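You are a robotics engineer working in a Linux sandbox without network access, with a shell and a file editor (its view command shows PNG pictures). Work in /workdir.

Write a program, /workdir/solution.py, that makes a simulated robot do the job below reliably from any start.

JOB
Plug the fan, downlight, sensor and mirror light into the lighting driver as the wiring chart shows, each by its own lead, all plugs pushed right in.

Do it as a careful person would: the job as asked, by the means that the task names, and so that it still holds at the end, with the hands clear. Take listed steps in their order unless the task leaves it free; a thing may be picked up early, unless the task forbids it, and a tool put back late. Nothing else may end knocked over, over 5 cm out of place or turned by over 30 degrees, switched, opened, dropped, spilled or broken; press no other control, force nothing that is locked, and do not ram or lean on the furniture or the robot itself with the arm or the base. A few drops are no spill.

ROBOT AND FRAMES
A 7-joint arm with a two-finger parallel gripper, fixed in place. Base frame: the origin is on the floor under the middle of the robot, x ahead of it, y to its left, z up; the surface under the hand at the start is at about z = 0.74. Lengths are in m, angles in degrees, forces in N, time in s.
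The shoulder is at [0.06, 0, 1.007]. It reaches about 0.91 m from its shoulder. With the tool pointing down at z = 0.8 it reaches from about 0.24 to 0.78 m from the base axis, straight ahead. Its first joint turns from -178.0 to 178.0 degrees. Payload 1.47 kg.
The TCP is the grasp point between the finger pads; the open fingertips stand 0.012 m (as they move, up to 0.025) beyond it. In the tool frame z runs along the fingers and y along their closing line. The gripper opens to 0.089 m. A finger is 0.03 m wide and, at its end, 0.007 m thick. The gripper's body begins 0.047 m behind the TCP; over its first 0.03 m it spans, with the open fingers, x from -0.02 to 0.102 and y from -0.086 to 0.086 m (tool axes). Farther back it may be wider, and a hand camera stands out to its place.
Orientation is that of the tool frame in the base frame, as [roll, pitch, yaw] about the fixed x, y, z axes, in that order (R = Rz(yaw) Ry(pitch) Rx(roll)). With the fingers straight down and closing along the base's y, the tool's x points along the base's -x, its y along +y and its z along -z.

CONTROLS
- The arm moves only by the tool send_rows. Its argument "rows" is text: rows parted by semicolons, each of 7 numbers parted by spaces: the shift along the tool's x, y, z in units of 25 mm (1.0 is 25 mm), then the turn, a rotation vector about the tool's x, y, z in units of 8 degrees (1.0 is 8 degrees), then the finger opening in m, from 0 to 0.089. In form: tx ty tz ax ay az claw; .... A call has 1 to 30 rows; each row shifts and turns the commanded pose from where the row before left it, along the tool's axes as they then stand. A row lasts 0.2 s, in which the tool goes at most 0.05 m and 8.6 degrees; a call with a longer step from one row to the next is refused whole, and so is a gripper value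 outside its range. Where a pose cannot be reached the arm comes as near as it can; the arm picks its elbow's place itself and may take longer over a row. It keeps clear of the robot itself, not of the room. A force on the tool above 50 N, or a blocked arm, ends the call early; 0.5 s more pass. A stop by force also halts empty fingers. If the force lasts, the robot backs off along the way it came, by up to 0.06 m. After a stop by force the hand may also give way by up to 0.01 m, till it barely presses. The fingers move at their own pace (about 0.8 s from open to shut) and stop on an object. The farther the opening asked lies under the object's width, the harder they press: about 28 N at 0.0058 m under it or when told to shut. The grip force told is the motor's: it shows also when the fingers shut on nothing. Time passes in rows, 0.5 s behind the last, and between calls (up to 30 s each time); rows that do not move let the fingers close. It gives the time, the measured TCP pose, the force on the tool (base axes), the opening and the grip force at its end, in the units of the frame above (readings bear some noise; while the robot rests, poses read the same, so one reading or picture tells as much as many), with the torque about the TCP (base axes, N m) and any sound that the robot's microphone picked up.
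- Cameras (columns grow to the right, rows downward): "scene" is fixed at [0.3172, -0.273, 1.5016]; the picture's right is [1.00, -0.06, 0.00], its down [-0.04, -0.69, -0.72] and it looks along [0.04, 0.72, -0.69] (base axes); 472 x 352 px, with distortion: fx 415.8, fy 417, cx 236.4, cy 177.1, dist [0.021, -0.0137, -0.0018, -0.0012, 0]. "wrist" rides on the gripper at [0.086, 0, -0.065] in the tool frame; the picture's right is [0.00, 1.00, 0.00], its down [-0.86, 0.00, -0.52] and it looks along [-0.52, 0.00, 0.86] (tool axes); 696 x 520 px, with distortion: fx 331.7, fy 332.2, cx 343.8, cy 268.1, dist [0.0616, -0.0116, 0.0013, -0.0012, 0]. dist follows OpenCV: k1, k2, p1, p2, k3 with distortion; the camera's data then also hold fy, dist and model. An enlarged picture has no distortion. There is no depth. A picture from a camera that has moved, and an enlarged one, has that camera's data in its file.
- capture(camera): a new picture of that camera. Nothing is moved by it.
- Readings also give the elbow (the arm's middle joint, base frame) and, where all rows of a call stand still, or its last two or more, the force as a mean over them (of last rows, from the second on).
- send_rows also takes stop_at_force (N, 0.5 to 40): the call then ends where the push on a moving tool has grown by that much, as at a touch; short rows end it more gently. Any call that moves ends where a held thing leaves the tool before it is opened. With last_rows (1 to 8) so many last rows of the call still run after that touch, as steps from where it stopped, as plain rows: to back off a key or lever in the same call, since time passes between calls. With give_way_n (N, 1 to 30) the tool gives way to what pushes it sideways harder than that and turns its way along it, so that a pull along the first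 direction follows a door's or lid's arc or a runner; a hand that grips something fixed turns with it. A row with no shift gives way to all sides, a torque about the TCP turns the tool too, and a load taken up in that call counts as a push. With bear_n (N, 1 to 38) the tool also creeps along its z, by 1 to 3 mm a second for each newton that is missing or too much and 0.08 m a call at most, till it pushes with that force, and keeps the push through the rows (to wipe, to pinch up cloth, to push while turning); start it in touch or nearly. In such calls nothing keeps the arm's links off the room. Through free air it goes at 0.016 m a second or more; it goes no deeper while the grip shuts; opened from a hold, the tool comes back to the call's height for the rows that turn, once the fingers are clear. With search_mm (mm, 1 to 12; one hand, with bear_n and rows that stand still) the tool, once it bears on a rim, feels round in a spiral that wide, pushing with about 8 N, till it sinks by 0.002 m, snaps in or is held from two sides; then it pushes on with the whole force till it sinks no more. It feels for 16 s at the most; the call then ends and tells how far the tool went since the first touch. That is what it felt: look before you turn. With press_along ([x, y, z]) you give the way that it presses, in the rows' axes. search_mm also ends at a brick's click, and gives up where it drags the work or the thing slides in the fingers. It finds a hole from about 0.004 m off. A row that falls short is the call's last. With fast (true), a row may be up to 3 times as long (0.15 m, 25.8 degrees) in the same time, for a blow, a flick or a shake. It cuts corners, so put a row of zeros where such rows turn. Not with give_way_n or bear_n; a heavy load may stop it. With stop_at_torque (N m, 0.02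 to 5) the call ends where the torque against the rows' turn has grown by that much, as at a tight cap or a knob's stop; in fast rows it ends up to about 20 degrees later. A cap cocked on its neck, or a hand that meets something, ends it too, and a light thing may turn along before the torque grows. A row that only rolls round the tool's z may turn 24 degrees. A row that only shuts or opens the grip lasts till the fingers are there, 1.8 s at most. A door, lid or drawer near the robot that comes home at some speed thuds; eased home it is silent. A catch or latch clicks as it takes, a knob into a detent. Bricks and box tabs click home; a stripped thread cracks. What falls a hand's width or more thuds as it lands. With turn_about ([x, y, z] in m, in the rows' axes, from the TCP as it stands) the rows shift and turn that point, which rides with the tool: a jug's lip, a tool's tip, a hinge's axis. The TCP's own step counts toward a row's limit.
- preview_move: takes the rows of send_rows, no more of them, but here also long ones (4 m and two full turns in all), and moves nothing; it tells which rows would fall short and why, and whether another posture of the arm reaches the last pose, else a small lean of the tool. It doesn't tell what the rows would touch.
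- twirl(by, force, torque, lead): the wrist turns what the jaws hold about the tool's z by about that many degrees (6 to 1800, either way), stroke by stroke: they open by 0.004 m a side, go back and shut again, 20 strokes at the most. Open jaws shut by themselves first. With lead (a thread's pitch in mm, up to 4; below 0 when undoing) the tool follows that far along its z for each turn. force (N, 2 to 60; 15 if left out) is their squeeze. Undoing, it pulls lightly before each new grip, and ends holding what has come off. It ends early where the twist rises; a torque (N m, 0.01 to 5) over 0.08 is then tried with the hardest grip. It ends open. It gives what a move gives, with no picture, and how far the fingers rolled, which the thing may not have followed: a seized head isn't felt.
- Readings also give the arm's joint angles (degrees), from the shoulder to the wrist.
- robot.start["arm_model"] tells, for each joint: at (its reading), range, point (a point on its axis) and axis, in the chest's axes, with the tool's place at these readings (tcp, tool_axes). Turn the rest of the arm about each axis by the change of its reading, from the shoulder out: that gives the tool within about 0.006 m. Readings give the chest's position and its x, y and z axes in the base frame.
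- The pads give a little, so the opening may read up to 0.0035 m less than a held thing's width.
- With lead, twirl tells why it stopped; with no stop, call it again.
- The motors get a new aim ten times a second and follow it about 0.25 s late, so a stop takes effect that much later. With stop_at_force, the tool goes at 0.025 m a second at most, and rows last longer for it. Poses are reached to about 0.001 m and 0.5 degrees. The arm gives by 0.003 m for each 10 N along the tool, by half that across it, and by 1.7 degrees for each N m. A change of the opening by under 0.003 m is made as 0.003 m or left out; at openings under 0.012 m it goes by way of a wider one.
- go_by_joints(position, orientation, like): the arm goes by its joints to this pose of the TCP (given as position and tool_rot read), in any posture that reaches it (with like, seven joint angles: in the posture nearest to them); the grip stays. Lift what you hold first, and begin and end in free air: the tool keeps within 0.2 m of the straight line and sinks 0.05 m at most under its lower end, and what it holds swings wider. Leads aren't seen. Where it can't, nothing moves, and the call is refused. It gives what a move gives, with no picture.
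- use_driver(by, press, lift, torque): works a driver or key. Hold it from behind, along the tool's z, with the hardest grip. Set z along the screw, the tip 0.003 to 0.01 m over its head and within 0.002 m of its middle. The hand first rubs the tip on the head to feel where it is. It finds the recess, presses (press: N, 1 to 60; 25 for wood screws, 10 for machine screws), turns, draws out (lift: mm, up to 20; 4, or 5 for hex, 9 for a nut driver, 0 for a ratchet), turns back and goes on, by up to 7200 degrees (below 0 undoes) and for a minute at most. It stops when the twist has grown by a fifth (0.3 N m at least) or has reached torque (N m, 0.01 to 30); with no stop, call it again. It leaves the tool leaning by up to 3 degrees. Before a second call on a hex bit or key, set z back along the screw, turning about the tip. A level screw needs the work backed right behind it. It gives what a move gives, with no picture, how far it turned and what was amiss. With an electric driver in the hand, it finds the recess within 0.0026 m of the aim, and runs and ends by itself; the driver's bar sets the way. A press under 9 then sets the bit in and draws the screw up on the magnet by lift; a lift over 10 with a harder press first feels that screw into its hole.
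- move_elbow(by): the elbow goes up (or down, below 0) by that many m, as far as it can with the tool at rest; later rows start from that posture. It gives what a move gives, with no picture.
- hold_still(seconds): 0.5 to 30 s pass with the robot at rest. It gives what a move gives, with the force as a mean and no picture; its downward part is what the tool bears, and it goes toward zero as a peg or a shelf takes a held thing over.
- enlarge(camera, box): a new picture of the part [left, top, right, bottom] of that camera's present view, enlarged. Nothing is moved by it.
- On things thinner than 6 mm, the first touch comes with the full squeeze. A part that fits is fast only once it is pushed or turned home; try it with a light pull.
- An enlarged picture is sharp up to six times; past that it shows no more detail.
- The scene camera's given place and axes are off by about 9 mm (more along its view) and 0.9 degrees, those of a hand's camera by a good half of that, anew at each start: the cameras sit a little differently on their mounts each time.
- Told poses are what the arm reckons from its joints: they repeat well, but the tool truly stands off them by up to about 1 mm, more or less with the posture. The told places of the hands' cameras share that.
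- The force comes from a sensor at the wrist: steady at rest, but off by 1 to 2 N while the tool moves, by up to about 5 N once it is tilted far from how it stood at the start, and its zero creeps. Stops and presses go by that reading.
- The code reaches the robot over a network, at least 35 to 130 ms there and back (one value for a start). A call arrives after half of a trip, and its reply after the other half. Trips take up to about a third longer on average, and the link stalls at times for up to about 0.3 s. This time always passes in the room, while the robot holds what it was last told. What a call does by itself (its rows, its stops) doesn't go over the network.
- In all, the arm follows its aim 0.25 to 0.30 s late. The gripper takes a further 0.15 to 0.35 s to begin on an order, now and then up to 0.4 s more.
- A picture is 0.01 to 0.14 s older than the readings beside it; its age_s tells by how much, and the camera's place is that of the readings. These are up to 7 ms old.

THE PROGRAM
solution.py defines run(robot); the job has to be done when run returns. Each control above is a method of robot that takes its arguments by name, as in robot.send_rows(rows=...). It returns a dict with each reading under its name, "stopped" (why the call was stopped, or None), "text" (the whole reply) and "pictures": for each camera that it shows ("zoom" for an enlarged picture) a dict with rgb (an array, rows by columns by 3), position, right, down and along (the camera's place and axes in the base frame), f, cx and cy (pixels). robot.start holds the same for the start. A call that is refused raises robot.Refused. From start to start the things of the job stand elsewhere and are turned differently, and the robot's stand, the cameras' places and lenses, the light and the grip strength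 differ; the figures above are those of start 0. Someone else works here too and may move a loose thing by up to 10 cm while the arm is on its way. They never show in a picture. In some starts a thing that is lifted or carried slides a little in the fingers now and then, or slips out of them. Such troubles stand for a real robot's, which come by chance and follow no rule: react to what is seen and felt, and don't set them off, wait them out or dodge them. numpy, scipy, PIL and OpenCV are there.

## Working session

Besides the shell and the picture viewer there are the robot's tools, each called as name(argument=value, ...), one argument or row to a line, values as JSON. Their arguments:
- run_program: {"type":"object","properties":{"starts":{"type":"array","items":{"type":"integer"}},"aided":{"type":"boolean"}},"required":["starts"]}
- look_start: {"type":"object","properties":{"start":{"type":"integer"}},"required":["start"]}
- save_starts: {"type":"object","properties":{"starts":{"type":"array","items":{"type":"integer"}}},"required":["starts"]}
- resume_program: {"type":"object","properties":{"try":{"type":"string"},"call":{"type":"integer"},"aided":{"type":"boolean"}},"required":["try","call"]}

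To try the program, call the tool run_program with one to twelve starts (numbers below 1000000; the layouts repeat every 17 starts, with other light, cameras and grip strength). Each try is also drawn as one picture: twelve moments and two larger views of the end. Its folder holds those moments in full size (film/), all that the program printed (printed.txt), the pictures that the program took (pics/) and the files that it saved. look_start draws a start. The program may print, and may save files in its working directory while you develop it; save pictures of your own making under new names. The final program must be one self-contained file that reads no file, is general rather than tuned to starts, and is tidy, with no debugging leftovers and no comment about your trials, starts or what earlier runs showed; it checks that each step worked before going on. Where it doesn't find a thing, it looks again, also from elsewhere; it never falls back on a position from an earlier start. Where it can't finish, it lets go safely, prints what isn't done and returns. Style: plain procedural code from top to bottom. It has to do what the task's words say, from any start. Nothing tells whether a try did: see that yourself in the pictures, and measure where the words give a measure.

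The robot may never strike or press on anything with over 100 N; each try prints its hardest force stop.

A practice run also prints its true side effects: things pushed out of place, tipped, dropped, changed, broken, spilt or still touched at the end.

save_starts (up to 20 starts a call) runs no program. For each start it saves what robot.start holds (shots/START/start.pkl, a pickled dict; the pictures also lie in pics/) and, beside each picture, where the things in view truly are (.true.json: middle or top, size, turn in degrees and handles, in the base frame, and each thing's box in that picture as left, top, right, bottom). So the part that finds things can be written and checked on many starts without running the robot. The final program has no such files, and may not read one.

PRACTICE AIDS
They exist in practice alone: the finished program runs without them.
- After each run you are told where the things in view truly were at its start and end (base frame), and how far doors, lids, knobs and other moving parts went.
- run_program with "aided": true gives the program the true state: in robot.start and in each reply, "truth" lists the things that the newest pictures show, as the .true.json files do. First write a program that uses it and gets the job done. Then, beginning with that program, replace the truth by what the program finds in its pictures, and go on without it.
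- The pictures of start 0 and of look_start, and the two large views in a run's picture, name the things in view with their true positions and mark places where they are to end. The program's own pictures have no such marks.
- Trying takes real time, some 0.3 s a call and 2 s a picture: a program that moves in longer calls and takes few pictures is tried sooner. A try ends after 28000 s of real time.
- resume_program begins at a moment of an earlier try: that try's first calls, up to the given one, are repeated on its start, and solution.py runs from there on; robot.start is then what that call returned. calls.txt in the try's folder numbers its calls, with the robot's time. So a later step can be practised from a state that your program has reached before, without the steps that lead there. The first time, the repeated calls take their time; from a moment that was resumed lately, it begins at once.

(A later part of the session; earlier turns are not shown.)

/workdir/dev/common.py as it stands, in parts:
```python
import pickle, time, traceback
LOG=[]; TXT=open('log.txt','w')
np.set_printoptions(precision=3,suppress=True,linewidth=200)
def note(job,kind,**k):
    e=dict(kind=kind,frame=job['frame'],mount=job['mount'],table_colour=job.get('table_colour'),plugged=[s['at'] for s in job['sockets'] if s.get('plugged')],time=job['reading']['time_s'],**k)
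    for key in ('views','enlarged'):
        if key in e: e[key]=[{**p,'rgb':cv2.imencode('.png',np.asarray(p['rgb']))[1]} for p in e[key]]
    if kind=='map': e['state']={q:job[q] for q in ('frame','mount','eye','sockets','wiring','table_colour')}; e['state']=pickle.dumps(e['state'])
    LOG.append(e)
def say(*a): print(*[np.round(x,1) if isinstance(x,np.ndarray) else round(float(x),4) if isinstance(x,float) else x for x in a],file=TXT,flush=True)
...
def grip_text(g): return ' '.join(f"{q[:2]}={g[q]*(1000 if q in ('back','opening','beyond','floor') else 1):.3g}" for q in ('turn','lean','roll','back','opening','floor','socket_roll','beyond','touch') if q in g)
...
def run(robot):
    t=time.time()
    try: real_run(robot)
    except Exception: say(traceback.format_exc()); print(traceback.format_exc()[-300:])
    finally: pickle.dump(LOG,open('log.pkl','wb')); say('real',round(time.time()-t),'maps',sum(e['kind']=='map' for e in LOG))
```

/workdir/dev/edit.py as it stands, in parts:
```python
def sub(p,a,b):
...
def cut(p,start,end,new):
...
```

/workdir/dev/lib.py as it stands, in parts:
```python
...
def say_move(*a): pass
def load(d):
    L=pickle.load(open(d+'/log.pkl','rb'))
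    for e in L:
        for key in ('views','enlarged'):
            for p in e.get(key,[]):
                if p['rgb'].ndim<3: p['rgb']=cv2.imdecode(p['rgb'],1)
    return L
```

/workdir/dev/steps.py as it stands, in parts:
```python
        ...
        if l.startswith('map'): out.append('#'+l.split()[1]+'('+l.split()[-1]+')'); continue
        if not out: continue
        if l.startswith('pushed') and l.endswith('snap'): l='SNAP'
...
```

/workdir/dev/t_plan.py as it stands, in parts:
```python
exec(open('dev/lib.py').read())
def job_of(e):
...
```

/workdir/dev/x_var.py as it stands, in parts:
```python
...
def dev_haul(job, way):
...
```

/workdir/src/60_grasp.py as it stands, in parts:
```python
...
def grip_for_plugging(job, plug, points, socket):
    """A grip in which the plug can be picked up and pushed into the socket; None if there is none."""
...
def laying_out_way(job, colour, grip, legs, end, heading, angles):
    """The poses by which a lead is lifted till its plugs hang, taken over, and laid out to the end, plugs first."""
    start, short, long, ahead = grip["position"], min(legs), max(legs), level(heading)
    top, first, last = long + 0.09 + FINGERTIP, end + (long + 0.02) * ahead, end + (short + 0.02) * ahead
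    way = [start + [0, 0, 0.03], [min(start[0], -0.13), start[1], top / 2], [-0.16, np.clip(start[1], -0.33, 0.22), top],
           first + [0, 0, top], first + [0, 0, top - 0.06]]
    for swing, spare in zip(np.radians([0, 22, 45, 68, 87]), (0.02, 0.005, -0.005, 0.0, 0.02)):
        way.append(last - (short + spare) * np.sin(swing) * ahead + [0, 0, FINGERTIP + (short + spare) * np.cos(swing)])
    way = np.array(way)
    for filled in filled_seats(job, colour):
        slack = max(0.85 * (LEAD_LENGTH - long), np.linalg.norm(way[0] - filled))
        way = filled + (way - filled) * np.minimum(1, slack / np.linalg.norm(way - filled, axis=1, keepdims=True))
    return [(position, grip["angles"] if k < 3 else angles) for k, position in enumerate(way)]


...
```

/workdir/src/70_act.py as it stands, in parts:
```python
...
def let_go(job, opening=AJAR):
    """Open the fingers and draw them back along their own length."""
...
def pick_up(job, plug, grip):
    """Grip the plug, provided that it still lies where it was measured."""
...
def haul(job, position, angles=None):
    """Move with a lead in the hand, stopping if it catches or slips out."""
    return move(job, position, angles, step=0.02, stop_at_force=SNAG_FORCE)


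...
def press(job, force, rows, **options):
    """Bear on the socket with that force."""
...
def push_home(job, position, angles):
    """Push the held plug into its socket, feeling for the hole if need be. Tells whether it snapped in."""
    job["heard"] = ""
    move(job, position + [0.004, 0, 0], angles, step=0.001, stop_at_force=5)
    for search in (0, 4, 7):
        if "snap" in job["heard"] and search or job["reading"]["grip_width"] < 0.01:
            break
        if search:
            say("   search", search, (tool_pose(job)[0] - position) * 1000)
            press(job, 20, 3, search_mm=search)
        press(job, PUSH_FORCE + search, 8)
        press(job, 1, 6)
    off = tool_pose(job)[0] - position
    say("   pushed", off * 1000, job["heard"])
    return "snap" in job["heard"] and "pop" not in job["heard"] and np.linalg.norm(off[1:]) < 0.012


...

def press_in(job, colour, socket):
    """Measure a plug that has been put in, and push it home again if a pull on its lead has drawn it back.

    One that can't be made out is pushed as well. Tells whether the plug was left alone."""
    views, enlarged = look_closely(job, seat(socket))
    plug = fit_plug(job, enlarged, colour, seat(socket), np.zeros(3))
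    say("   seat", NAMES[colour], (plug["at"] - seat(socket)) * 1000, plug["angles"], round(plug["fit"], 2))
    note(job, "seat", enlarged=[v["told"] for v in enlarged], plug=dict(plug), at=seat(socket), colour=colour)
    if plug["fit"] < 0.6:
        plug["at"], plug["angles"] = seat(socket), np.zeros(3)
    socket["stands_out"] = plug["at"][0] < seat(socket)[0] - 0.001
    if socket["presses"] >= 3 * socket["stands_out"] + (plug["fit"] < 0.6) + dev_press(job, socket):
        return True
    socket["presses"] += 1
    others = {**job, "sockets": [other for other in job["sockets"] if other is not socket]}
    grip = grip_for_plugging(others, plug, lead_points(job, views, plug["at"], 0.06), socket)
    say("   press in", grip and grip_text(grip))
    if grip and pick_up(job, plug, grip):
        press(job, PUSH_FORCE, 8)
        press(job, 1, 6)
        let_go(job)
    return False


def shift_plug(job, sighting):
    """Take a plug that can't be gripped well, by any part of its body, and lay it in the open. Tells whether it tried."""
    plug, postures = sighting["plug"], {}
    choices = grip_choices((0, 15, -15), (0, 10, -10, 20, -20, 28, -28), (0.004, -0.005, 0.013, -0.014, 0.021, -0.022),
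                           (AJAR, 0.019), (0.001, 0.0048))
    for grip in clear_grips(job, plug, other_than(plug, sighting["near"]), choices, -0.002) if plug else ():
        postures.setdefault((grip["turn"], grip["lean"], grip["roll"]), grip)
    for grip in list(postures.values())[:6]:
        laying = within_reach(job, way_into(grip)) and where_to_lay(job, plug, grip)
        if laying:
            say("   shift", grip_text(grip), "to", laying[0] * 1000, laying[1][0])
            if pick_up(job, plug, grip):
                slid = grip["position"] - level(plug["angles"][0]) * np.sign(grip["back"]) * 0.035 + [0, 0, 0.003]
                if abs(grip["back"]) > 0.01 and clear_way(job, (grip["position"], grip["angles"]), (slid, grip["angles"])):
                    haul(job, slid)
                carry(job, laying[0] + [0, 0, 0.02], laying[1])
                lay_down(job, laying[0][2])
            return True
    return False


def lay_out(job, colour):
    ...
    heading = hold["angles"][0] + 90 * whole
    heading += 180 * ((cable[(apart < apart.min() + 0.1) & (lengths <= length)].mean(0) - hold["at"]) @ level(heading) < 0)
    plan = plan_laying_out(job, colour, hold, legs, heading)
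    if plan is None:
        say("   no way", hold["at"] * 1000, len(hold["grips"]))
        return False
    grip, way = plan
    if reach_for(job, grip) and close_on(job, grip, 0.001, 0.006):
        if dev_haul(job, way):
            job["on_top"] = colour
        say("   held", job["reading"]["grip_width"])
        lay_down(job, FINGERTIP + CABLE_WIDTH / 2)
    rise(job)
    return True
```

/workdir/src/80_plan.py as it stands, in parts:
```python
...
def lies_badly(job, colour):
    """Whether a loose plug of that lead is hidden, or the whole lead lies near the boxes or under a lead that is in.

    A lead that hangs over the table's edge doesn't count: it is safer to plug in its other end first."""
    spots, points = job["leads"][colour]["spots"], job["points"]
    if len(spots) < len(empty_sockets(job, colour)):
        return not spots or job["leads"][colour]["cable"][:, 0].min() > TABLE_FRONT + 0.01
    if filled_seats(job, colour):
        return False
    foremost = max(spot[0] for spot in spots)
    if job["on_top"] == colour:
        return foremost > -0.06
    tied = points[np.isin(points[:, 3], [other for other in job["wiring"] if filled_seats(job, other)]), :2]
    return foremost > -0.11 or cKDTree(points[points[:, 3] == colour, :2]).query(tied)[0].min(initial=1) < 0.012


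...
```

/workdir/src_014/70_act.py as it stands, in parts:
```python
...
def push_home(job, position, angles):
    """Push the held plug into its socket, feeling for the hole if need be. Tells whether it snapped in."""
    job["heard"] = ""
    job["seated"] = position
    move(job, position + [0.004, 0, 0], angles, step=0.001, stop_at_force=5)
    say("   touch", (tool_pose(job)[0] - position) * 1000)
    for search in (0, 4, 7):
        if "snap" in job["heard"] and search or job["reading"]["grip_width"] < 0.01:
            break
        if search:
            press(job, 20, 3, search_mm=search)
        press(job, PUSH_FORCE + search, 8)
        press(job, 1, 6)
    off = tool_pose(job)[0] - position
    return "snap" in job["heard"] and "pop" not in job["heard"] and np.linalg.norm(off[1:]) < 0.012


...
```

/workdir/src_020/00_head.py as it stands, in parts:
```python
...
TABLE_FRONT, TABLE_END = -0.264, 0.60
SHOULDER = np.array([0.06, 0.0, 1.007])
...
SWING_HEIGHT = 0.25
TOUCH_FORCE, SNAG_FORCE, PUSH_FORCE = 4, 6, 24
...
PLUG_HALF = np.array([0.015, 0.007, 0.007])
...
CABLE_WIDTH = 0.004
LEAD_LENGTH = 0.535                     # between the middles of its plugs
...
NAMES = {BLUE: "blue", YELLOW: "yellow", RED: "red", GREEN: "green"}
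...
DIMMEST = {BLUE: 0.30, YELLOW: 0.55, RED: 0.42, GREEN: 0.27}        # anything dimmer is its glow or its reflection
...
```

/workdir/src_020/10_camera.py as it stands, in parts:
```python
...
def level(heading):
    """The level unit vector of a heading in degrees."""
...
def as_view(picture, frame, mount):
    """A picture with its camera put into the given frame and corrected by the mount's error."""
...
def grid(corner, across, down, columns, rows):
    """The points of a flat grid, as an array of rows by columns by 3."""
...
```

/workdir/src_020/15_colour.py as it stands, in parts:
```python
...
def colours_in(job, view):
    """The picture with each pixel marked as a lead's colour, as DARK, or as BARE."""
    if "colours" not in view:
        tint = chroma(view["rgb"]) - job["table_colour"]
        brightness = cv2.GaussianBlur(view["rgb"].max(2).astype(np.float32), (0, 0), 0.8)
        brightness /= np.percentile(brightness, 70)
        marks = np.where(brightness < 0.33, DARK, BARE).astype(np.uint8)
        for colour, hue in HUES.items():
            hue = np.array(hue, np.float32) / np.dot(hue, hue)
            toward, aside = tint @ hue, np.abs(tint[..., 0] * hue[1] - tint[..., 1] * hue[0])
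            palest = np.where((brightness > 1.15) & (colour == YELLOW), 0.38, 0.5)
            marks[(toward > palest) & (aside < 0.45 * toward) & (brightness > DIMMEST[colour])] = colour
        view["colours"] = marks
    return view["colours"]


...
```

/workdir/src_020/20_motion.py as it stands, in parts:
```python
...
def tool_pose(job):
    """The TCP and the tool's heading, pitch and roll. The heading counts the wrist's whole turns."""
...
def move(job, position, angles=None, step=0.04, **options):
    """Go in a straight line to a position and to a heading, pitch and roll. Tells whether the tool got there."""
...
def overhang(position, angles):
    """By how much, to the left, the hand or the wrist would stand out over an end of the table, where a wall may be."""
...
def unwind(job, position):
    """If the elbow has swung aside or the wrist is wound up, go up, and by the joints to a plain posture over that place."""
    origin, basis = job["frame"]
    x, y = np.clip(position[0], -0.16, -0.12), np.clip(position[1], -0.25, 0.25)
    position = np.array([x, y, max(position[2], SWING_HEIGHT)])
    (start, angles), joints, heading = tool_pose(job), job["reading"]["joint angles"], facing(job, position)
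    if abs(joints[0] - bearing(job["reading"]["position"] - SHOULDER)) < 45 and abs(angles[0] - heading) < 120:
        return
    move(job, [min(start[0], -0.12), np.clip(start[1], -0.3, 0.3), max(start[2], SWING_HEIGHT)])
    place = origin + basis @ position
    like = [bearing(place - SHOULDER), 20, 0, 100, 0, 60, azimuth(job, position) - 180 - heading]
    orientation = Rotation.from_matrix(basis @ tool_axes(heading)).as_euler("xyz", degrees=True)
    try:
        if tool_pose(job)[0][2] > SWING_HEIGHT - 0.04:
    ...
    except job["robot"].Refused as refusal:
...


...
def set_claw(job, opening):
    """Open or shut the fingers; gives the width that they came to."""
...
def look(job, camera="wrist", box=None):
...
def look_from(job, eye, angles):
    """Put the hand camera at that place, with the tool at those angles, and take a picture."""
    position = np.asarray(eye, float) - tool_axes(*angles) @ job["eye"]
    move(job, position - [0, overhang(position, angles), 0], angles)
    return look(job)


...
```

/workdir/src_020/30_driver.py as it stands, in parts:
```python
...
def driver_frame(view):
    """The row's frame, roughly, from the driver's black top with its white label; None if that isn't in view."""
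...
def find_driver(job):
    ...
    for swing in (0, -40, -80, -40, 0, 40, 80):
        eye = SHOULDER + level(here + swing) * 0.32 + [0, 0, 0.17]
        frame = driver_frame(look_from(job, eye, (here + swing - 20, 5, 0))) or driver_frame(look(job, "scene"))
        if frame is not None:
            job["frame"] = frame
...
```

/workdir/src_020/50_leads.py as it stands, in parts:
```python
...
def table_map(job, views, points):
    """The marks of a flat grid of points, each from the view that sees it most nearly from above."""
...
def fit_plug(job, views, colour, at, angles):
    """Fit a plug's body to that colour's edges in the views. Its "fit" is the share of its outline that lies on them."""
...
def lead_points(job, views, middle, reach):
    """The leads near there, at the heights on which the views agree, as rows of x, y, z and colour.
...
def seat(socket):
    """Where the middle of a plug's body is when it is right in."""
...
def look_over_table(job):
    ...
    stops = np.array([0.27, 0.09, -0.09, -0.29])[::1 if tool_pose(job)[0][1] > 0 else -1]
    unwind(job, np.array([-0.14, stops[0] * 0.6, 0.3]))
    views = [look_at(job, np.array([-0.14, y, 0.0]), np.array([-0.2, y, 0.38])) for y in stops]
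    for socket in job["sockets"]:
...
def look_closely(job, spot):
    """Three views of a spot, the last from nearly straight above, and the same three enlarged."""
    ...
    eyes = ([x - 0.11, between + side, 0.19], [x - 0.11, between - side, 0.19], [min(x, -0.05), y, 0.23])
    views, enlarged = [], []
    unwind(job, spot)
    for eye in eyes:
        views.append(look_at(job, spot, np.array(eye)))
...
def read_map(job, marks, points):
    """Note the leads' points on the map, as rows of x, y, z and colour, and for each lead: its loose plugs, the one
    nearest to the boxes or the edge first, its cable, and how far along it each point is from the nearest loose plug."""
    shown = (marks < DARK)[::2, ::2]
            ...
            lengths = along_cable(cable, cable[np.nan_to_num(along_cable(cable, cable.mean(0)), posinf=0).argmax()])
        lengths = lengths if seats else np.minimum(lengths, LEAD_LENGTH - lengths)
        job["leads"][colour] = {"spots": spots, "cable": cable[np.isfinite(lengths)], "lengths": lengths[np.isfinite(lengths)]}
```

View /workdir/view/a.png

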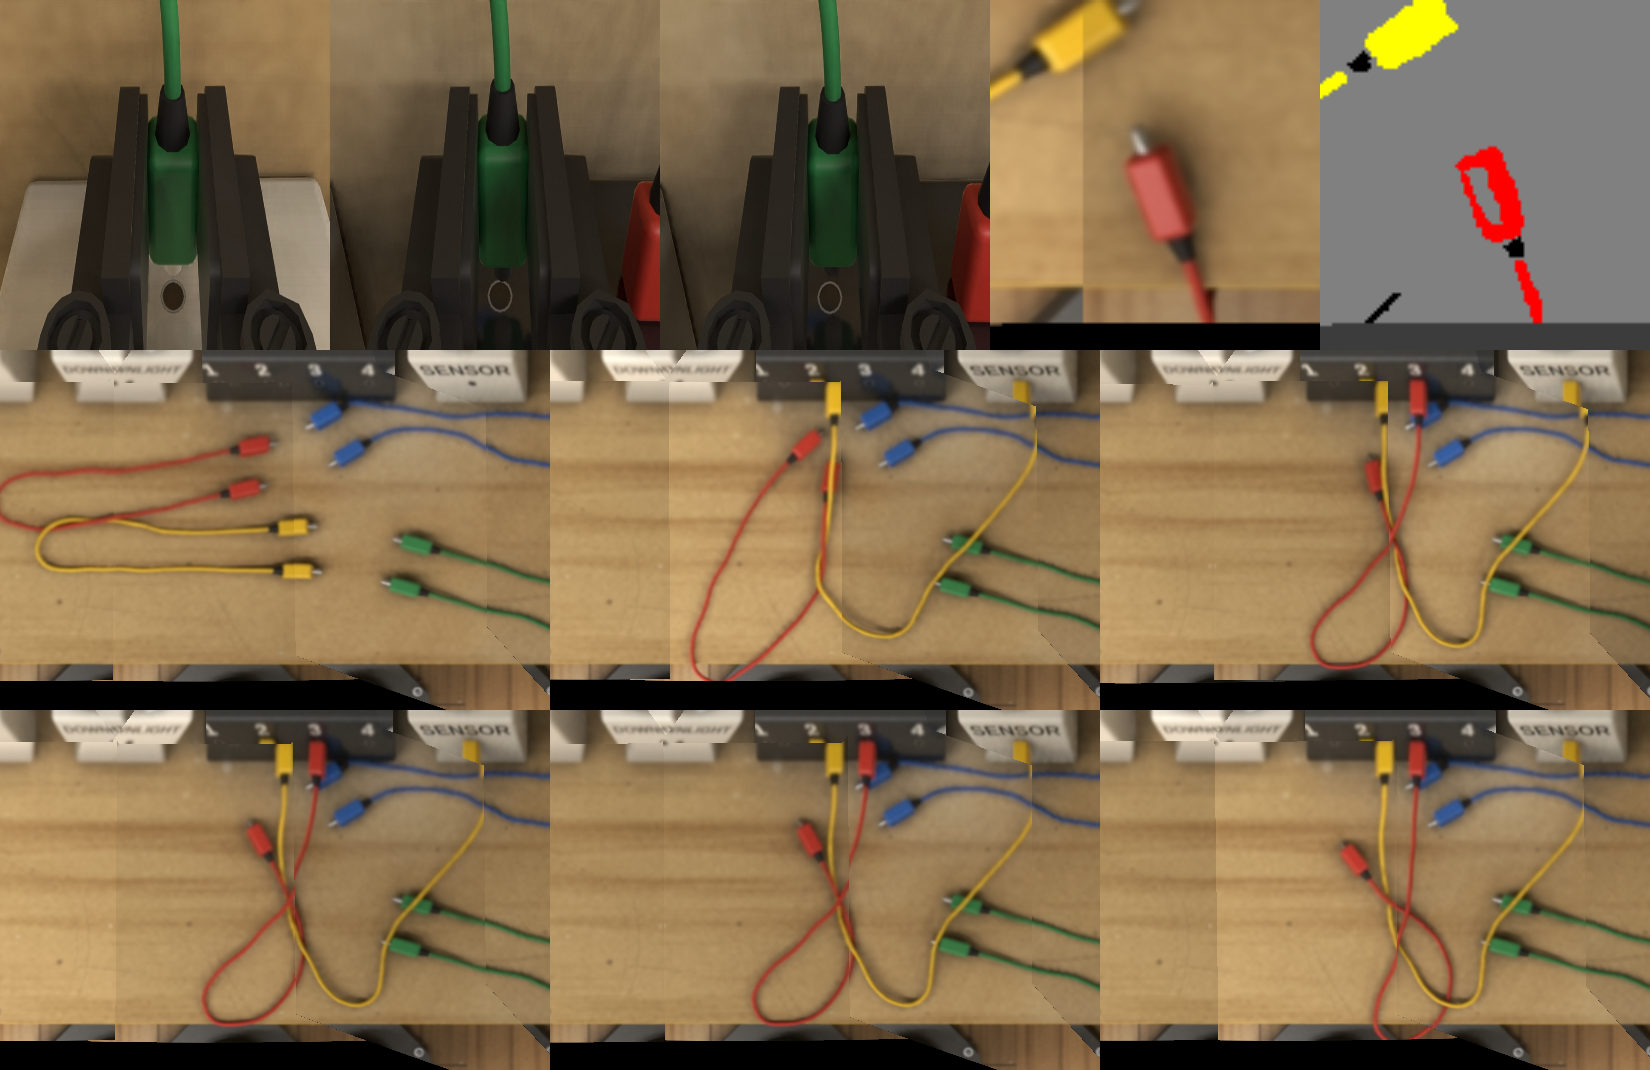

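```bash
cd /workdir && rm -f runs/00*/log.pkl runs/01[0-7]*/log.pkl && cat > /tmp/e.py <<'EOF'
exec(open('dev/edit.py').read())
# gloss
sub('15_colour.py','''            marks[(toward > palest) & (aside < 0.45 * toward) & (brightness > DIMMEST[colour])] = colour
''','''            strong = (toward > palest) & (aside < 0.45 * toward) & (brightness > DIMMEST[colour])
            gloss = (toward > 0.25) & (aside < toward) & (brightness > 0.9) & ndimage.binary_fill_holes(strong)
            marks[strong | gloss] = colour
''')
# posture
sub('20_motion.py','''    move(job, [min(start[0], -0.12), np.clip(start[1], -0.3, 0.3), max(start[2], SWING_HEIGHT)])
''','''    move(job, [start[0], start[1], max(start[2], SWING_HEIGHT)])
    move(job, [min(start[0], -0.12), np.clip(start[1], -0.3, 0.3), max(start[2], SWING_HEIGHT)])
''')
sub('20_motion.py','''    move(job, position - [0, overhang(position, angles), 0], angles)
''','''    position[1] -= overhang(position, angles)
    unwind(job, position)
    if not move(job, position, angles):
        unwind(job, position)
        move(job, position, angles)
''')
sub('30_driver.py','''        eye = SHOULDER + level(here + swing) * 0.32 + [0, 0, 0.17]
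        frame = driver_frame(look_from(job, eye, (here + swing - 20, 5, 0))) or driver_frame(look(job, "scene"))
''','''        move(job, SHOULDER + level(here + swing) * 0.38 + [0, 0, 0.11], (here + swing - 20, 5, 0))
        frame = driver_frame(look(job)) or driver_frame(look(job, "scene"))
''')
sub('50_leads.py','''    unwind(job, np.array([-0.14, stops[0] * 0.6, 0.3]))
''','')
sub('50_leads.py','''    views, enlarged = [], []
    unwind(job, spot)
''','''    views, enlarged = [], []
''')
# hanging leads
sub('50_leads.py','''        lengths = lengths if seats else np.minimum(lengths, LEAD_LENGTH - lengths)
        job["leads"][colour] = {"spots": spots, "cable": cable[np.isfinite(lengths)], "lengths": lengths[np.isfinite(lengths)]}''',
'''        cable, lengths = cable[np.isfinite(lengths)], lengths[np.isfinite(lengths)]
        hangs = len(spots) == 1 and lengths.max() < 0.7 * LEAD_LENGTH and cable[:, 0].min() < TABLE_FRONT + 0.01
        job["leads"][colour] = {"spots": spots, "cable": cable, "hangs": hangs,
                                "lengths": lengths if seats else np.minimum(lengths, LEAD_LENGTH - lengths)}''')
sub('50_leads.py','''its cable, and how far along it each point is from the nearest loose plug."""''','''its cable, how far along it each point is from the nearest loose plug,
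    and whether its other end hangs over the table's edge."""''')
sub('80_plan.py','return not spots or job["leads"][colour]["cable"][:, 0].min() > TABLE_FRONT + 0.01','return not job["leads"][colour]["hangs"]')
# hauling
sub('70_act.py','''    """Move with a lead in the hand, stopping if it catches or slips out."""
    return move(job, position, angles, step=0.02, stop_at_force=SNAG_FORCE)
''','''    """Move slowly with a lead in the hand: on after a passing tug, but not if the lead stays caught or slips out."""
    before = np.array(job["reading"]["contact_force"])
    for _ in range(3):
        if move(job, position, angles, step=0.02, stop_at_force=SNAG_FORCE):
            return True
        if "force" not in str(job["reading"]["stopped"]) or np.linalg.norm(job["reading"]["contact_force"] - before) > 2:
            break
    return False
''')
sub('70_act.py','''        if dev_haul(job, way):''','''        set_claw(job, CABLE_WIDTH / 2)                  # the hardest grip would squeeze the cable out at the fingertips
        if all(haul(job, *pose) for pose in way):''')
sub('60_grasp.py','[-0.16, np.clip(start[1], -0.33, 0.22), top]','[-0.14, np.clip(start[1], -0.33, 0.22), top]')
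cut('70_act.py','def press_in','def shift_plug','''def press_in(job, colour, socket):
    """Measure a plug that has been put in, and push it home again if a pull on its lead has drawn it back.

    If in doubt it is pushed once. Tells whether the plug was left alone."""
    views, enlarged = look_closely(job, seat(socket))
    plug = fit_plug(job, enlarged, colour, seat(socket), np.zeros(3))
    say("   seat", NAMES[colour], (plug["at"] - seat(socket)) * 1000, plug["angles"], round(plug["fit"], 2))
    note(job, "seat", enlarged=[v["told"] for v in enlarged], plug=dict(plug), at=seat(socket), colour=colour)
    if plug["fit"] < 0.6:
        plug["at"], plug["angles"] = seat(socket), np.zeros(3)
    gap = seat(socket)[0] - plug["at"][0]
    socket["stands_out"] = gap > 0.0008
    if gap < 0 or socket["presses"] >= (3 if socket["stands_out"] else 1):
        return True
    socket["presses"] += 1
    others = {**job, "sockets": [other for other in job["sockets"] if other is not socket]}
    grip = grip_for_plugging(others, plug, lead_points(job, views, plug["at"], 0.06), socket)
    say("   press in", grip and grip_text(grip))
    if grip and pick_up(job, plug, grip):
        press(job, PUSH_FORCE, 8)
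        press(job, 1, 6)
        let_go(job)
    return False


''')
sub('70_act.py','''    for search in (0, 4, 7):
''','''    say("   touch", (tool_pose(job)[0] - position) * 1000)
    for search in (0, 4, 7):
''')
s=open('dev/common.py').read()
s=s.replace("LOG=[]; TXT","import resource\nLOG=[]; PK=open('log.pkl','wb'); TXT")
s=s.replace("""e['state']={q:job[q] for q in ('frame','mount','eye','sockets','wiring','table_colour')}; e['state']=pickle.dumps(e['state'])
    LOG.append(e)""","""
        so=[{**s,'pictures':[]} for s in job['sockets']]; wi={c:[so[[t is s for t in job['sockets']].index(True)] for s in ss] for c,ss in job['wiring'].items()}
        e['state']=pickle.dumps({**{q:job[q] for q in ('frame','mount','eye','table_colour')},'sockets':so,'wiring':wi})
    pickle.dump(e,PK); PK.flush(); LOG.append({'kind':kind})""")
s=s.replace("pickle.dump(LOG,open('log.pkl','wb')); say('real',","say('MB',resource.getrusage(0).ru_maxrss//1024,'cpu',round(time.process_time()),'real',")
open('dev/common.py','w').write(s)
s=open('dev/lib.py').read()
s=s.replace("def load(d):\n    L=pickle.load(open(d+'/log.pkl','rb'))","""def raw(d):
    L=[]; f=open(d+'/log.pkl','rb')
    while f.peek(1):
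        e=pickle.load(f); L+= e if isinstance(e,list) else [e]
    return L
def load(d):
    L=raw(d)""")
open('dev/lib.py','w').write(s)
import re
for f in ('maps2','t_ghost','t_plan'):
    s=open(f'dev/{f}.py').read(); s=re.sub(r"pickle.load\(open\((.*?)\+'/log.pkl','rb'\)\)",r"raw(\1)",s); open(f'dev/{f}.py','w').write(s)
s=open('dev/steps.py').read()
s=s.replace("    if not out: continue","    if not out or l.startswith(('seat','touch')): continue")
open('dev/steps.py','w').write(s)
EOF
python3 /tmp/e.py && dev/build.sh dev/common.py && sed -n 5,14p dev/common.py | cut -c1-170 && python3 - <<'EOF'
import os; os.chdir('/workdir')
exec(open('dev/t_plan.py').read().split("if __name__")[0])
for d,ks in (('022_start19',(1,3)),('022_start37',(2,)),('020_start25',(7,8))):
    M=[e for e in raw('runs/'+d) if e['kind']=='map']
    for k in ks:
        e=M[k]; job=job_of(e); V=[as_view({**p,'rgb':cv2.imdecode(p['rgb'],1)},e['frame'],e['mount']) for p in e['views']]
        pts=grid([0.04, 0.55, PLUG_HALF[2]], [0, -0.001, 0], [-0.001, 0, 0], 1100, 345); t=time.time(); m=table_map(job,V,pts); read_map(job,m,pts)
        print(d,k,round(time.time()-t,1),(m!=e['marks']).sum(),{NAMES[c]:(len(l['spots']),bool(l['hangs'])) for c,l in job['leads'].items()})
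    del M
EOF
```

```text
def note(job,kind,**k):
    e=dict(kind=kind,frame=job['frame'],mount=job['mount'],table_colour=job.get('table_colour'),plugged=[s['at'] for s in job['sockets'] if s.get('plugged')],time=job['re
    for key in ('views','enlarged'):
        if key in e: e[key]=[{**p,'rgb':cv2.imencode('.png',np.asarray(p['rgb']))[1]} for p in e[key]]
    if kind=='map': 
        so=[{**s,'pictures':[]} for s in job['sockets']]; wi={c:[so[[t is s for t in job['sockets']].index(True)] for s in ss] for c,ss in job['wiring'].items()}
        e['state']=pickle.dumps({**{q:job[q] for q in ('frame','mount','eye','table_colour')},'sockets':so,'wiring':wi})
    pickle.dump(e,PK); PK.flush(); LOG.append({'kind':kind})
def say(*a): print(*[np.round(x,1) if isinstance(x,np.ndarray) else round(float(x),4) if isinstance(x,float) else x for x in a],file=TXT,flush=True)
def say_move(job,position,angles,options):
022_start19 1 2.0 0 {'blue': (2, False), 'yellow': (2, False), 'red': (1, True), 'green': (2, False)}
022_start19 3 1.8 112 {'blue': (2, False), 'yellow': (2, False), 'red': (1, True), 'green': (2, False)}
022_start37 2 1.5 0 {'blue': (2, False), 'yellow': (0, False), 'red': (1, False), 'green': (1, False)}
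020_start25 7 1.0 0 {'blue': (1, True), 'yellow': (0, False), 'red': (0, False), 'green': (2, False)}
020_start25 8 0.9 0 {'blue': (1, True), 'yellow': (0, False), 'red': (0, False), 'green': (1, False)}
```

run_program(
  starts=[34,19,30,103,107,108,109,110,111,113,114,116],
)

```text
start 34: the program ran to its end; ended at 1010 s after 575 calls; force stops 0; side effects: none; picture: runs/023_start34/film.png
truly, at the start (base frame, m): blue lead middle [0.559, 0.226, 0.743]; blue plug middle [0.434, 0.294, 0.747], turned 177.0 degrees; blue plug middle [0.454, 0.333, 0.747], turned 139.0 degrees; yellow lead middle [0.211, 0.477, 0.743]; yellow plug middle [0.24, 0.332, 0.747], turned 179.0 degrees; yellow plug middle [0.282, 0.347, 0.747], turned 30.0 degrees; red lead middle [0.235, 0.563, 0.744]; red plug middle [0.328, 0.456, 0.747], turned -19.0 degrees; red plug middle [0.362, 0.483, 0.747], turned 146.0 degrees; green lead middle [0.507, 0.123, 0.743]; green plug middle [0.382, 0.202, 0.747], turned -71.0 degrees; green plug middle [0.411, 0.235, 0.747], turned -122.0 degrees
truly, at the end (base frame, m): blue lead middle [0.197, 0.471, 0.755]; blue plug middle [0.275, 0.587, 0.776], turned 68.0 degrees; blue plug middle [0.354, 0.508, 0.776], turned -12.0 degrees; yellow lead middle [0.363, 0.307, 0.753]; yellow plug middle [0.53, 0.332, 0.776], turned -119.0 degrees; yellow plug middle [0.386, 0.476, 0.776], turned -115.0 degrees; red lead middle [0.219, 0.485, 0.755]; red plug middle [0.419, 0.443, 0.776], turned -115.0 degrees; red plug middle [0.173, 0.689, 0.776], turned -86.0 degrees; green lead middle [0.451, 0.226, 0.755]; green plug middle [0.451, 0.411, 0.776], turned 44.0 degrees; green plug middle [0.633, 0.23, 0.776],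 turned 26.0 degrees
All eight plugs are in, as the chart shows.

start 19: the program ran to its end; ended at 902 s after 551 calls; force stops 0; side effects: none; picture: runs/023_start19/film.png
truly, at the start (base frame, m): blue lead middle [0.475, 0.29, 0.743]; blue plug middle [0.349, 0.351, 0.747], turned -31.0 degrees; blue plug middle [0.364, 0.392, 0.747], turned 142.0 degrees; yellow lead middle [-0.082, 0.573, 0.743]; yellow plug middle [0.05, 0.509, 0.747], turned -110.0 degrees; yellow plug middle [0.064, 0.551, 0.747], turned -112.0 degrees; red lead middle [0.147, 0.549, 0.743]; red plug middle [0.248, 0.442, 0.747], turned 57.0 degrees; red plug middle [0.275, 0.476, 0.747], turned 90.0 degrees; green lead middle [0.298, 0.356, 0.743]; green plug middle [0.152, 0.378, 0.747], turned -47.0 degrees; green plug middle [0.165, 0.42, 0.747], turned -96.0 degrees
truly, at the end (base frame, m): blue lead middle [0.101, 0.509, 0.758]; blue plug middle [0.169, 0.622, 0.776], turned 61.0 degrees; blue plug middle [0.248, 0.544, 0.776], turned 68.0 degrees; yellow lead middle [0.251, 0.347, 0.755]; yellow plug middle [0.424, 0.368, 0.776], turned -149.0 degrees; yellow plug middle [0.28, 0.511, 0.776], turned -127.0 degrees; red lead middle [0.109, 0.525, 0.754]; red plug middle [0.313, 0.479, 0.776], turned -124.0 degrees; red plug middle [0.067, 0.725, 0.776], turned -149.0 degrees; green lead middle [0.406, 0.281, 0.759]; green plug middle [0.345, 0.446, 0.776], turned -160.0 degrees; green plug middle [0.526, 0.265, 0.776], turned 65.0 degrees; wiring chart middle [0.447, 0.753, 0.873], turned -56.0 degrees
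All eight plugs are in, as the chart shows.

start 30: the program ran to its end; ended at 1050 s after 721 calls; force stops 0; side effects: none; picture: runs/023_start30/film.png
truly, at the start (base frame, m): blue lead middle [0.53, 0.305, 0.743]; blue plug middle [0.445, 0.425, 0.747], turned -19.0 degrees; blue plug middle [0.485, 0.445, 0.747], turned -43.0 degrees; yellow lead middle [0.103, 0.494, 0.74]; yellow plug middle [0.243, 0.448, 0.747], turned -83.0 degrees; yellow plug middle [0.25, 0.491, 0.747], turned -106.0 degrees; red lead middle [0.285, 0.589, 0.743]; red plug middle [0.355, 0.465, 0.747], turned 94.0 degrees; red plug middle [0.394, 0.485, 0.747], turned 124.0 degrees; green lead middle [0.463, 0.2, 0.743]; green plug middle [0.361, 0.306, 0.747], turned -85.0 degrees; green plug middle [0.397, 0.332, 0.747], turned -136.0 degrees
truly, at the end (base frame, m): blue lead middle [0.292, 0.44, 0.755]; blue plug middle [0.346, 0.586, 0.776], turned 81.0 degrees; blue plug middle [0.425, 0.508, 0.776], turned 51.0 degrees; yellow lead middle [0.432, 0.309, 0.753]; yellow plug middle [0.6, 0.332, 0.776], turned 71.0 degrees; yellow plug middle [0.457, 0.476, 0.776], turned -113.0 degrees; red lead middle [0.29, 0.485, 0.755]; red plug middle [0.489, 0.443, 0.776], turned -128.0 degrees; red plug middle [0.243, 0.689, 0.776], turned -100.0 degrees; green lead middle [0.521, 0.228, 0.756]; green plug middle [0.522, 0.411, 0.776], turned 17.0 degrees; green plug middle [0.703, 0.23, 0.776], turned -8.0 degrees; wiring chart middle [0.691, 0.699, 0.873], turned -44.0 degrees
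All eight plugs are in, as the chart shows.

start 103: the program ran to its end; ended at 864 s after 541 calls; force stops 0; side effects: none; picture: runs/023_start103/film.png
truly, at the start (base frame, m): blue lead middle [0.485, 0.33, 0.743]; blue plug middle [0.347, 0.382, 0.747], turned 15.0 degrees; blue plug middle [0.369, 0.42, 0.747], turned -8.0 degrees; yellow lead middle [0.023, 0.495, 0.74]; yellow plug middle [0.157, 0.434, 0.747], turned -85.0 degrees; yellow plug middle [0.169, 0.476, 0.747], turned -112.0 degrees; red lead middle [0.205, 0.636, 0.743]; red plug middle [0.261, 0.512, 0.747], turned 28.0 degrees; red plug middle [0.303, 0.522, 0.747], turned 120.0 degrees; green lead middle [0.433, 0.27, 0.743]; green plug middle [0.289, 0.302, 0.747], turned -51.0 degrees; green plug middle [0.305, 0.343, 0.747], turned -102.0 degrees
truly, at the end (base frame, m): blue lead middle [0.208, 0.454, 0.755]; blue plug middle [0.275, 0.587, 0.776], turned 101.0 degrees; blue plug middle [0.354, 0.508, 0.776], turned 30.0 degrees; yellow lead middle [0.359, 0.311, 0.754]; yellow plug middle [0.53, 0.332, 0.776], turned 23.0 degrees; yellow plug middle [0.386, 0.476, 0.776], turned -132.0 degrees; red lead middle [0.222, 0.485, 0.755]; red plug middle [0.419, 0.443, 0.776], turned -145.0 degrees; red plug middle [0.173, 0.689, 0.776], turned 46.0 degrees; green lead middle [0.477, 0.242, 0.768]; green plug middle [0.452, 0.411, 0.776], turned 48.0 degrees; green plug middle [0.632, 0.23, 0.776], turned -157.0 degrees; wiring chart middle [0.605, 0.631, 0.873], turned -51.0 degrees
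All eight plugs are in, as the chart shows.

start 107: the program ran to its end; ended at 834 s after 525 calls; force stops 0; side effects: none; picture: runs/023_start107/film.png
truly, at the start (base frame, m): blue lead middle [0.48, -0.071, 0.743]; blue plug middle [0.411, 0.051, 0.747], turned 166.0 degrees; blue plug middle [0.447, 0.075, 0.747], turned 108.0 degrees; yellow lead middle [0.304, 0.372, 0.743]; yellow plug middle [0.338, 0.229, 0.747], turned -158.0 degrees; yellow plug middle [0.379, 0.245, 0.747], turned 68.0 degrees; red lead middle [0.468, 0.292, 0.743]; red plug middle [0.456, 0.151, 0.747], turned 60.0 degrees; red plug middle [0.499, 0.146, 0.747], turned 90.0 degrees; green lead middle [0.378, -0.012, 0.743]; green plug middle [0.338, 0.13, 0.747], turned -113.0 degrees; green plug middle [0.382, 0.136, 0.747], turned -164.0 degrees
truly, at the end (base frame, m): blue lead middle [0.379, 0.21, 0.758]; blue plug middle [0.51, 0.27, 0.776], turned 12.0 degrees; blue plug middle [0.51, 0.159, 0.776], turned -1.0 degrees; yellow lead middle [0.374, 0.009, 0.754]; yellow plug middle [0.51, -0.09, 0.776], turned 166.0 degrees; yellow plug middle [0.51, 0.113, 0.776], turned -155.0 degrees; red lead middle [0.398, 0.237, 0.755]; red plug middle [0.51, 0.067, 0.776], turned 180.0 degrees; red plug middle [0.51, 0.415, 0.776], turned -147.0 degrees; green lead middle [0.38, -0.109, 0.754]; green plug middle [0.51, 0.021, 0.776], turned 4.0 degrees; green plug middle [0.51, -0.235, 0.776], turned -2.0 degrees
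All eight plugs are in, as the chart shows.

start 108: the program ran to its end; ended at 866 s after 539 calls; force stops 0; side effects: none; picture: runs/023_start108/film.png
truly, at the start (base frame, m): blue lead middle [0.508, 0.306, 0.743]; blue plug middle [0.391, 0.395, 0.747], turned -2.0 degrees; blue plug middle [0.423, 0.426, 0.747], turned -25.0 degrees; yellow lead middle [0.204, 0.512, 0.743]; yellow plug middle [0.283, 0.388, 0.747], turned -130.0 degrees; yellow plug middle [0.316, 0.416, 0.747], turned 63.0 degrees; red lead middle [0.252, 0.665, 0.743]; red plug middle [0.309, 0.544, 0.747], turned 24.0 degrees; red plug middle [0.352, 0.553, 0.747], turned 122.0 degrees; green lead middle [0.509, 0.141, 0.743]; green plug middle [0.41, 0.25, 0.747], turned -87.0 degrees; green plug middle [0.447, 0.275, 0.747], turned -137.0 degrees
truly, at the end (base frame, m): blue lead middle [0.242, 0.49, 0.754]; blue plug middle [0.311, 0.622, 0.775], turned 45.0 degrees; blue plug middle [0.389, 0.543, 0.776], turned 67.0 degrees; yellow lead middle [0.398, 0.343, 0.753]; yellow plug middle [0.565, 0.367, 0.776], turned 49.0 degrees; yellow plug middle [0.422, 0.511, 0.776], turned -122.0 degrees; red lead middle [0.258, 0.52, 0.755]; red plug middle [0.454, 0.479, 0.776], turned -137.0 degrees; red plug middle [0.208, 0.725, 0.776], turned -101.0 degrees; green lead middle [0.486, 0.262, 0.755]; green plug middle [0.487, 0.446, 0.776], turned 35.0 degrees; wiring chart middle [0.635, 0.701, 0.873], turned -32.0 degrees
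All eight plugs are in, as the chart shows.

start 109: the program ran to its end; ended at 879 s after 553 calls; force stops 0; side effects: none; picture: runs/023_start109/film.png
truly, at the start (base frame, m): blue lead middle [0.427, 0.327, 0.743]; blue plug middle [0.342, 0.446, 0.747], turned 14.0 degrees; blue plug middle [0.38, 0.467, 0.747], turned 95.0 degrees; yellow lead middle [0.133, 0.482, 0.743]; yellow plug middle [0.242, 0.383, 0.747], turned -141.0 degrees; yellow plug middle [0.266, 0.42, 0.747], turned -132.0 degrees; red lead middle [0.199, 0.616, 0.743]; red plug middle [0.297, 0.507, 0.747], turned 47.0 degrees; red plug middle [0.325, 0.541, 0.747], turned 84.0 degrees; green lead middle [0.453, 0.183, 0.743]; green plug middle [0.355, 0.294, 0.747], turned 169.0 degrees; green plug middle [0.39, 0.314, 0.747], turned -76.0 degrees
truly, at the end (base frame, m): blue lead middle [0.219, 0.513, 0.754]; blue plug middle [0.275, 0.658, 0.776], turned 89.0 degrees; blue plug middle [0.354, 0.579, 0.775], turned 49.0 degrees; yellow lead middle [0.362, 0.379, 0.753]; yellow plug middle [0.529, 0.403, 0.776], turned -106.0 degrees; yellow plug middle [0.386, 0.546, 0.776], turned -115.0 degrees; red lead middle [0.217, 0.558, 0.755]; red plug middle [0.419, 0.514, 0.775], turned -142.0 degrees; red plug middle [0.173, 0.76, 0.776], turned -167.0 degrees; green lead middle [0.45, 0.297, 0.756]; green plug middle [0.451, 0.481, 0.776], turned 40.0 degrees; green plug middle [0.632, 0.301, 0.776], turned 14.0 degrees; wiring chart middle [0.598, 0.694, 0.873], turned -43.0 degrees
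All eight plugs are in, as the chart shows.

start 110: the program ran to its end; ended at 1025 s after 652 calls; force stops 0; side effects: none; picture: runs/023_start110/film.png
truly, at the start (base frame, m): blue lead middle [0.577, 0.145, 0.743]; blue plug middle [0.479, 0.253, 0.747], turned -30.0 degrees; blue plug middle [0.512, 0.279, 0.747], turned 116.0 degrees; yellow lead middle [0.167, 0.446, 0.745]; yellow plug middle [0.243, 0.314, 0.747], turned 95.0 degrees; yellow plug middle [0.259, 0.344, 0.747], turned -64.0 degrees; red lead middle [0.223, 0.437, 0.743]; red plug middle [0.343, 0.356, 0.747], turned 154.0 degrees; red plug middle [0.364, 0.392, 0.747], turned 126.0 degrees; green lead middle [0.546, 0.121, 0.744]; green plug middle [0.416, 0.185, 0.747], turned -49.0 degrees; green plug middle [0.436, 0.222, 0.747], turned -78.0 degrees; wiring chart middle [0.537, 0.688, 0.873], turned -50.0 degrees
truly, at the end (base frame, m): blue lead middle [0.238, 0.425, 0.753]; blue plug middle [0.311, 0.551, 0.776], turned 130.0 degrees; blue plug middle [0.389, 0.473, 0.775], turned 40.0 degrees; yellow lead middle [0.398, 0.272, 0.753]; yellow plug middle [0.565, 0.297, 0.776], turned -135.0 degrees; yellow plug middle [0.422, 0.44, 0.775], turned -136.0 degrees; red lead middle [0.252, 0.452, 0.755]; red plug middle [0.454, 0.408, 0.775], turned -131.0 degrees; red plug middle [0.208, 0.654, 0.776], turned -126.0 degrees; green lead middle [0.487, 0.19, 0.755]; green plug middle [0.487, 0.375, 0.776], turned 44.0 degrees; green plug middle [0.668, 0.194, 0.776], turned 34.0 degrees; wiring chart middle [0.537, 0.688, 0.873], turned -50.0 degrees
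All eight plugs are in, as the chart shows.

start 111: the program ran to its end; ended at 911 s after 573 calls; force stops 0; side effects: none; picture: runs/023_start111/film.png
truly, at the start (base frame, m): blue lead middle [0.482, 0.348, 0.743]; blue plug middle [0.35, 0.415, 0.747], turned -12.0 degrees; blue plug middle [0.375, 0.45, 0.747], turned 4.0 degrees; yellow lead middle [0.16, 0.544, 0.743]; yellow plug middle [0.194, 0.402, 0.747], turned -52.0 degrees; yellow plug middle [0.235, 0.417, 0.747], turned 129.0 degrees; red lead middle [0.092, 0.628, 0.744]; red plug middle [0.23, 0.571, 0.747], turned -10.0 degrees; red plug middle [0.238, 0.621, 0.747], turned -5.0 degrees; green lead middle [0.412, 0.289, 0.743]; green plug middle [0.271, 0.332, 0.747], turned -56.0 degrees; green plug middle [0.29, 0.371, 0.747], turned -106.0 degrees; wiring chart middle [0.592, 0.695, 0.873], turned -36.0 degrees
truly, at the end (base frame, m): blue lead middle [0.181, 0.479, 0.754]; blue plug middle [0.24, 0.622, 0.776], turned 78.0 degrees; blue plug middle [0.318, 0.544, 0.776], turned 40.0 degrees; yellow lead middle [0.336, 0.374, 0.759]; yellow plug middle [0.494, 0.368, 0.776], turned -151.0 degrees; yellow plug middle [0.351, 0.511, 0.776], turned -142.0 degrees; red lead middle [0.183, 0.522, 0.755]; red plug middle [0.383, 0.479, 0.776], turned -128.0 degrees; red plug middle [0.137, 0.725, 0.776], turned -99.0 degrees; green lead middle [0.415, 0.262, 0.756]; green plug middle [0.416, 0.446, 0.776], turned 45.0 degrees; green plug middle [0.597, 0.265, 0.776], turned 37.0 degrees; wiring chart middle [0.592, 0.695, 0.873], turned -36.0 degrees
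All eight plugs are in, as the chart shows.

start 113: the program ran to its end; ended at 891 s after 535 calls; force stops 0; side effects: none; picture: runs/023_start113/film.png
truly, at the start (base frame, m): blue lead middle [0.509, 0.194, 0.744]; blue plug middle [0.408, 0.315, 0.747], turned 114.0 degrees; blue plug middle [0.46, 0.32, 0.747], turned -3.0 degrees; yellow lead middle [0.063, 0.399, 0.742]; yellow plug middle [0.191, 0.322, 0.747], turned -131.0 degrees; yellow plug middle [0.201, 0.355, 0.747], turned -113.0 degrees; red lead middle [0.201, 0.41, 0.743]; red plug middle [0.341, 0.366, 0.747], turned 30.0 degrees; red plug middle [0.348, 0.41, 0.747], turned 171.0 degrees; green lead middle [0.514, 0.132, 0.743]; green plug middle [0.368, 0.149, 0.747], turned 121.0 degrees; green plug middle [0.378, 0.19, 0.747], turned -34.0 degrees
truly, at the end (base frame, m): blue lead middle [0.212, 0.378, 0.754]; blue plug middle [0.275, 0.516, 0.776], turned 60.0 degrees; blue plug middle [0.354, 0.438, 0.776], turned 54.0 degrees; yellow lead middle [0.364, 0.236, 0.753]; yellow plug middle [0.53, 0.261, 0.777], turned 45.0 degrees; yellow plug middle [0.386, 0.405, 0.775], turned -143.0 degrees; red lead middle [0.217, 0.416, 0.754]; red plug middle [0.419, 0.372, 0.775], turned -135.0 degrees; red plug middle [0.173, 0.618, 0.775], turned -138.0 degrees; green lead middle [0.451, 0.155, 0.755]; green plug middle [0.451, 0.34, 0.776], turned 58.0 degrees; green plug middle [0.633, 0.159, 0.775], turned 55.0 degrees
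All eight plugs are in, as the chart shows.

start 114: the program ran to its end; ended at 793 s after 494 calls; force stops 0; side effects: none; picture: runs/023_start114/film.png
truly, at the start (base frame, m): blue lead middle [0.522, 0.106, 0.743]; blue plug middle [0.438, 0.227, 0.747], turned -20.0 degrees; blue plug middle [0.477, 0.247, 0.747], turned -43.0 degrees; yellow lead middle [0.184, 0.401, 0.743]; yellow plug middle [0.257, 0.273, 0.747], turned -133.0 degrees; yellow plug middle [0.292, 0.3, 0.747], turned 60.0 degrees; red lead middle [0.175, 0.563, 0.743]; red plug middle [0.247, 0.435, 0.747], turned 35.0 degrees; red plug middle [0.282, 0.462, 0.747], turned 71.0 degrees; green lead middle [0.419, 0.012, 0.734]; green plug middle [0.378, 0.153, 0.747], turned -28.0 degrees; green plug middle [0.422, 0.159, 0.747], turned -10.0 degrees
truly, at the end (base frame, m): blue lead middle [0.221, 0.37, 0.754]; blue plug middle [0.275, 0.516, 0.776], turned -75.0 degrees; blue plug middle [0.354, 0.438, 0.776], turned 36.0 degrees; yellow lead middle [0.362, 0.238, 0.753]; yellow plug middle [0.53, 0.262, 0.776], turned -141.0 degrees; yellow plug middle [0.386, 0.405, 0.776], turned -116.0 degrees; red lead middle [0.216, 0.417, 0.755]; red plug middle [0.419, 0.373, 0.776], turned -118.0 degrees; red plug middle [0.173, 0.619, 0.776], turned -92.0 degrees; green lead middle [0.451, 0.157, 0.755]; green plug middle [0.451, 0.34, 0.776], turned 44.0 degrees; green plug middle [0.633, 0.159, 0.776], turned 24.0 degrees; wiring chart middle [0.609, 0.609, 0.873], turned -41.0 degrees
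All eight plugs are in, as the chart shows.

start 116: the program ran to its end; ended at 1202 s after 865 calls; force stops 0; side effects: none; picture: runs/023_start116/film.png
truly, at the start (base frame, m): blue lead middle [0.519, 0.254, 0.743]; blue plug middle [0.42, 0.363, 0.747], turned -12.0 degrees; blue plug middle [0.457, 0.388, 0.747], turned -35.0 degrees; yellow lead middle [0.157, 0.431, 0.743]; yellow plug middle [0.249, 0.316, 0.747], turned -124.0 degrees; yellow plug middle [0.279, 0.349, 0.747], turned 69.0 degrees; red lead middle [0.227, 0.537, 0.743]; red plug middle [0.338, 0.441, 0.747], turned 54.0 degrees; red plug middle [0.362, 0.478, 0.747], turned 91.0 degrees; green lead middle [0.442, 0.168, 0.743]; green plug middle [0.339, 0.274, 0.747], turned -85.0 degrees; green plug middle [0.375, 0.299, 0.747], turned -135.0 degrees
truly, at the end (base frame, m): blue lead middle [0.205, 0.457, 0.753]; blue plug middle [0.275, 0.587, 0.776], turned 62.0 degrees; blue plug middle [0.354, 0.508, 0.775], turned 50.0 degrees; yellow lead middle [0.365, 0.305, 0.752]; yellow plug middle [0.53, 0.332, 0.776], turned -149.0 degrees; yellow plug middle [0.386, 0.476, 0.775], turned -133.0 degrees; red lead middle [0.217, 0.486, 0.754]; red plug middle [0.419, 0.443, 0.775], turned -132.0 degrees; red plug middle [0.173, 0.688, 0.775], turned -128.0 degrees; green lead middle [0.45, 0.227, 0.755]; green plug middle [0.451, 0.411, 0.776], turned 34.0 degrees; green plug middle [0.632, 0.23, 0.776], turned 40.0 degrees
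All eight plugs are in, as the chart shows.
```

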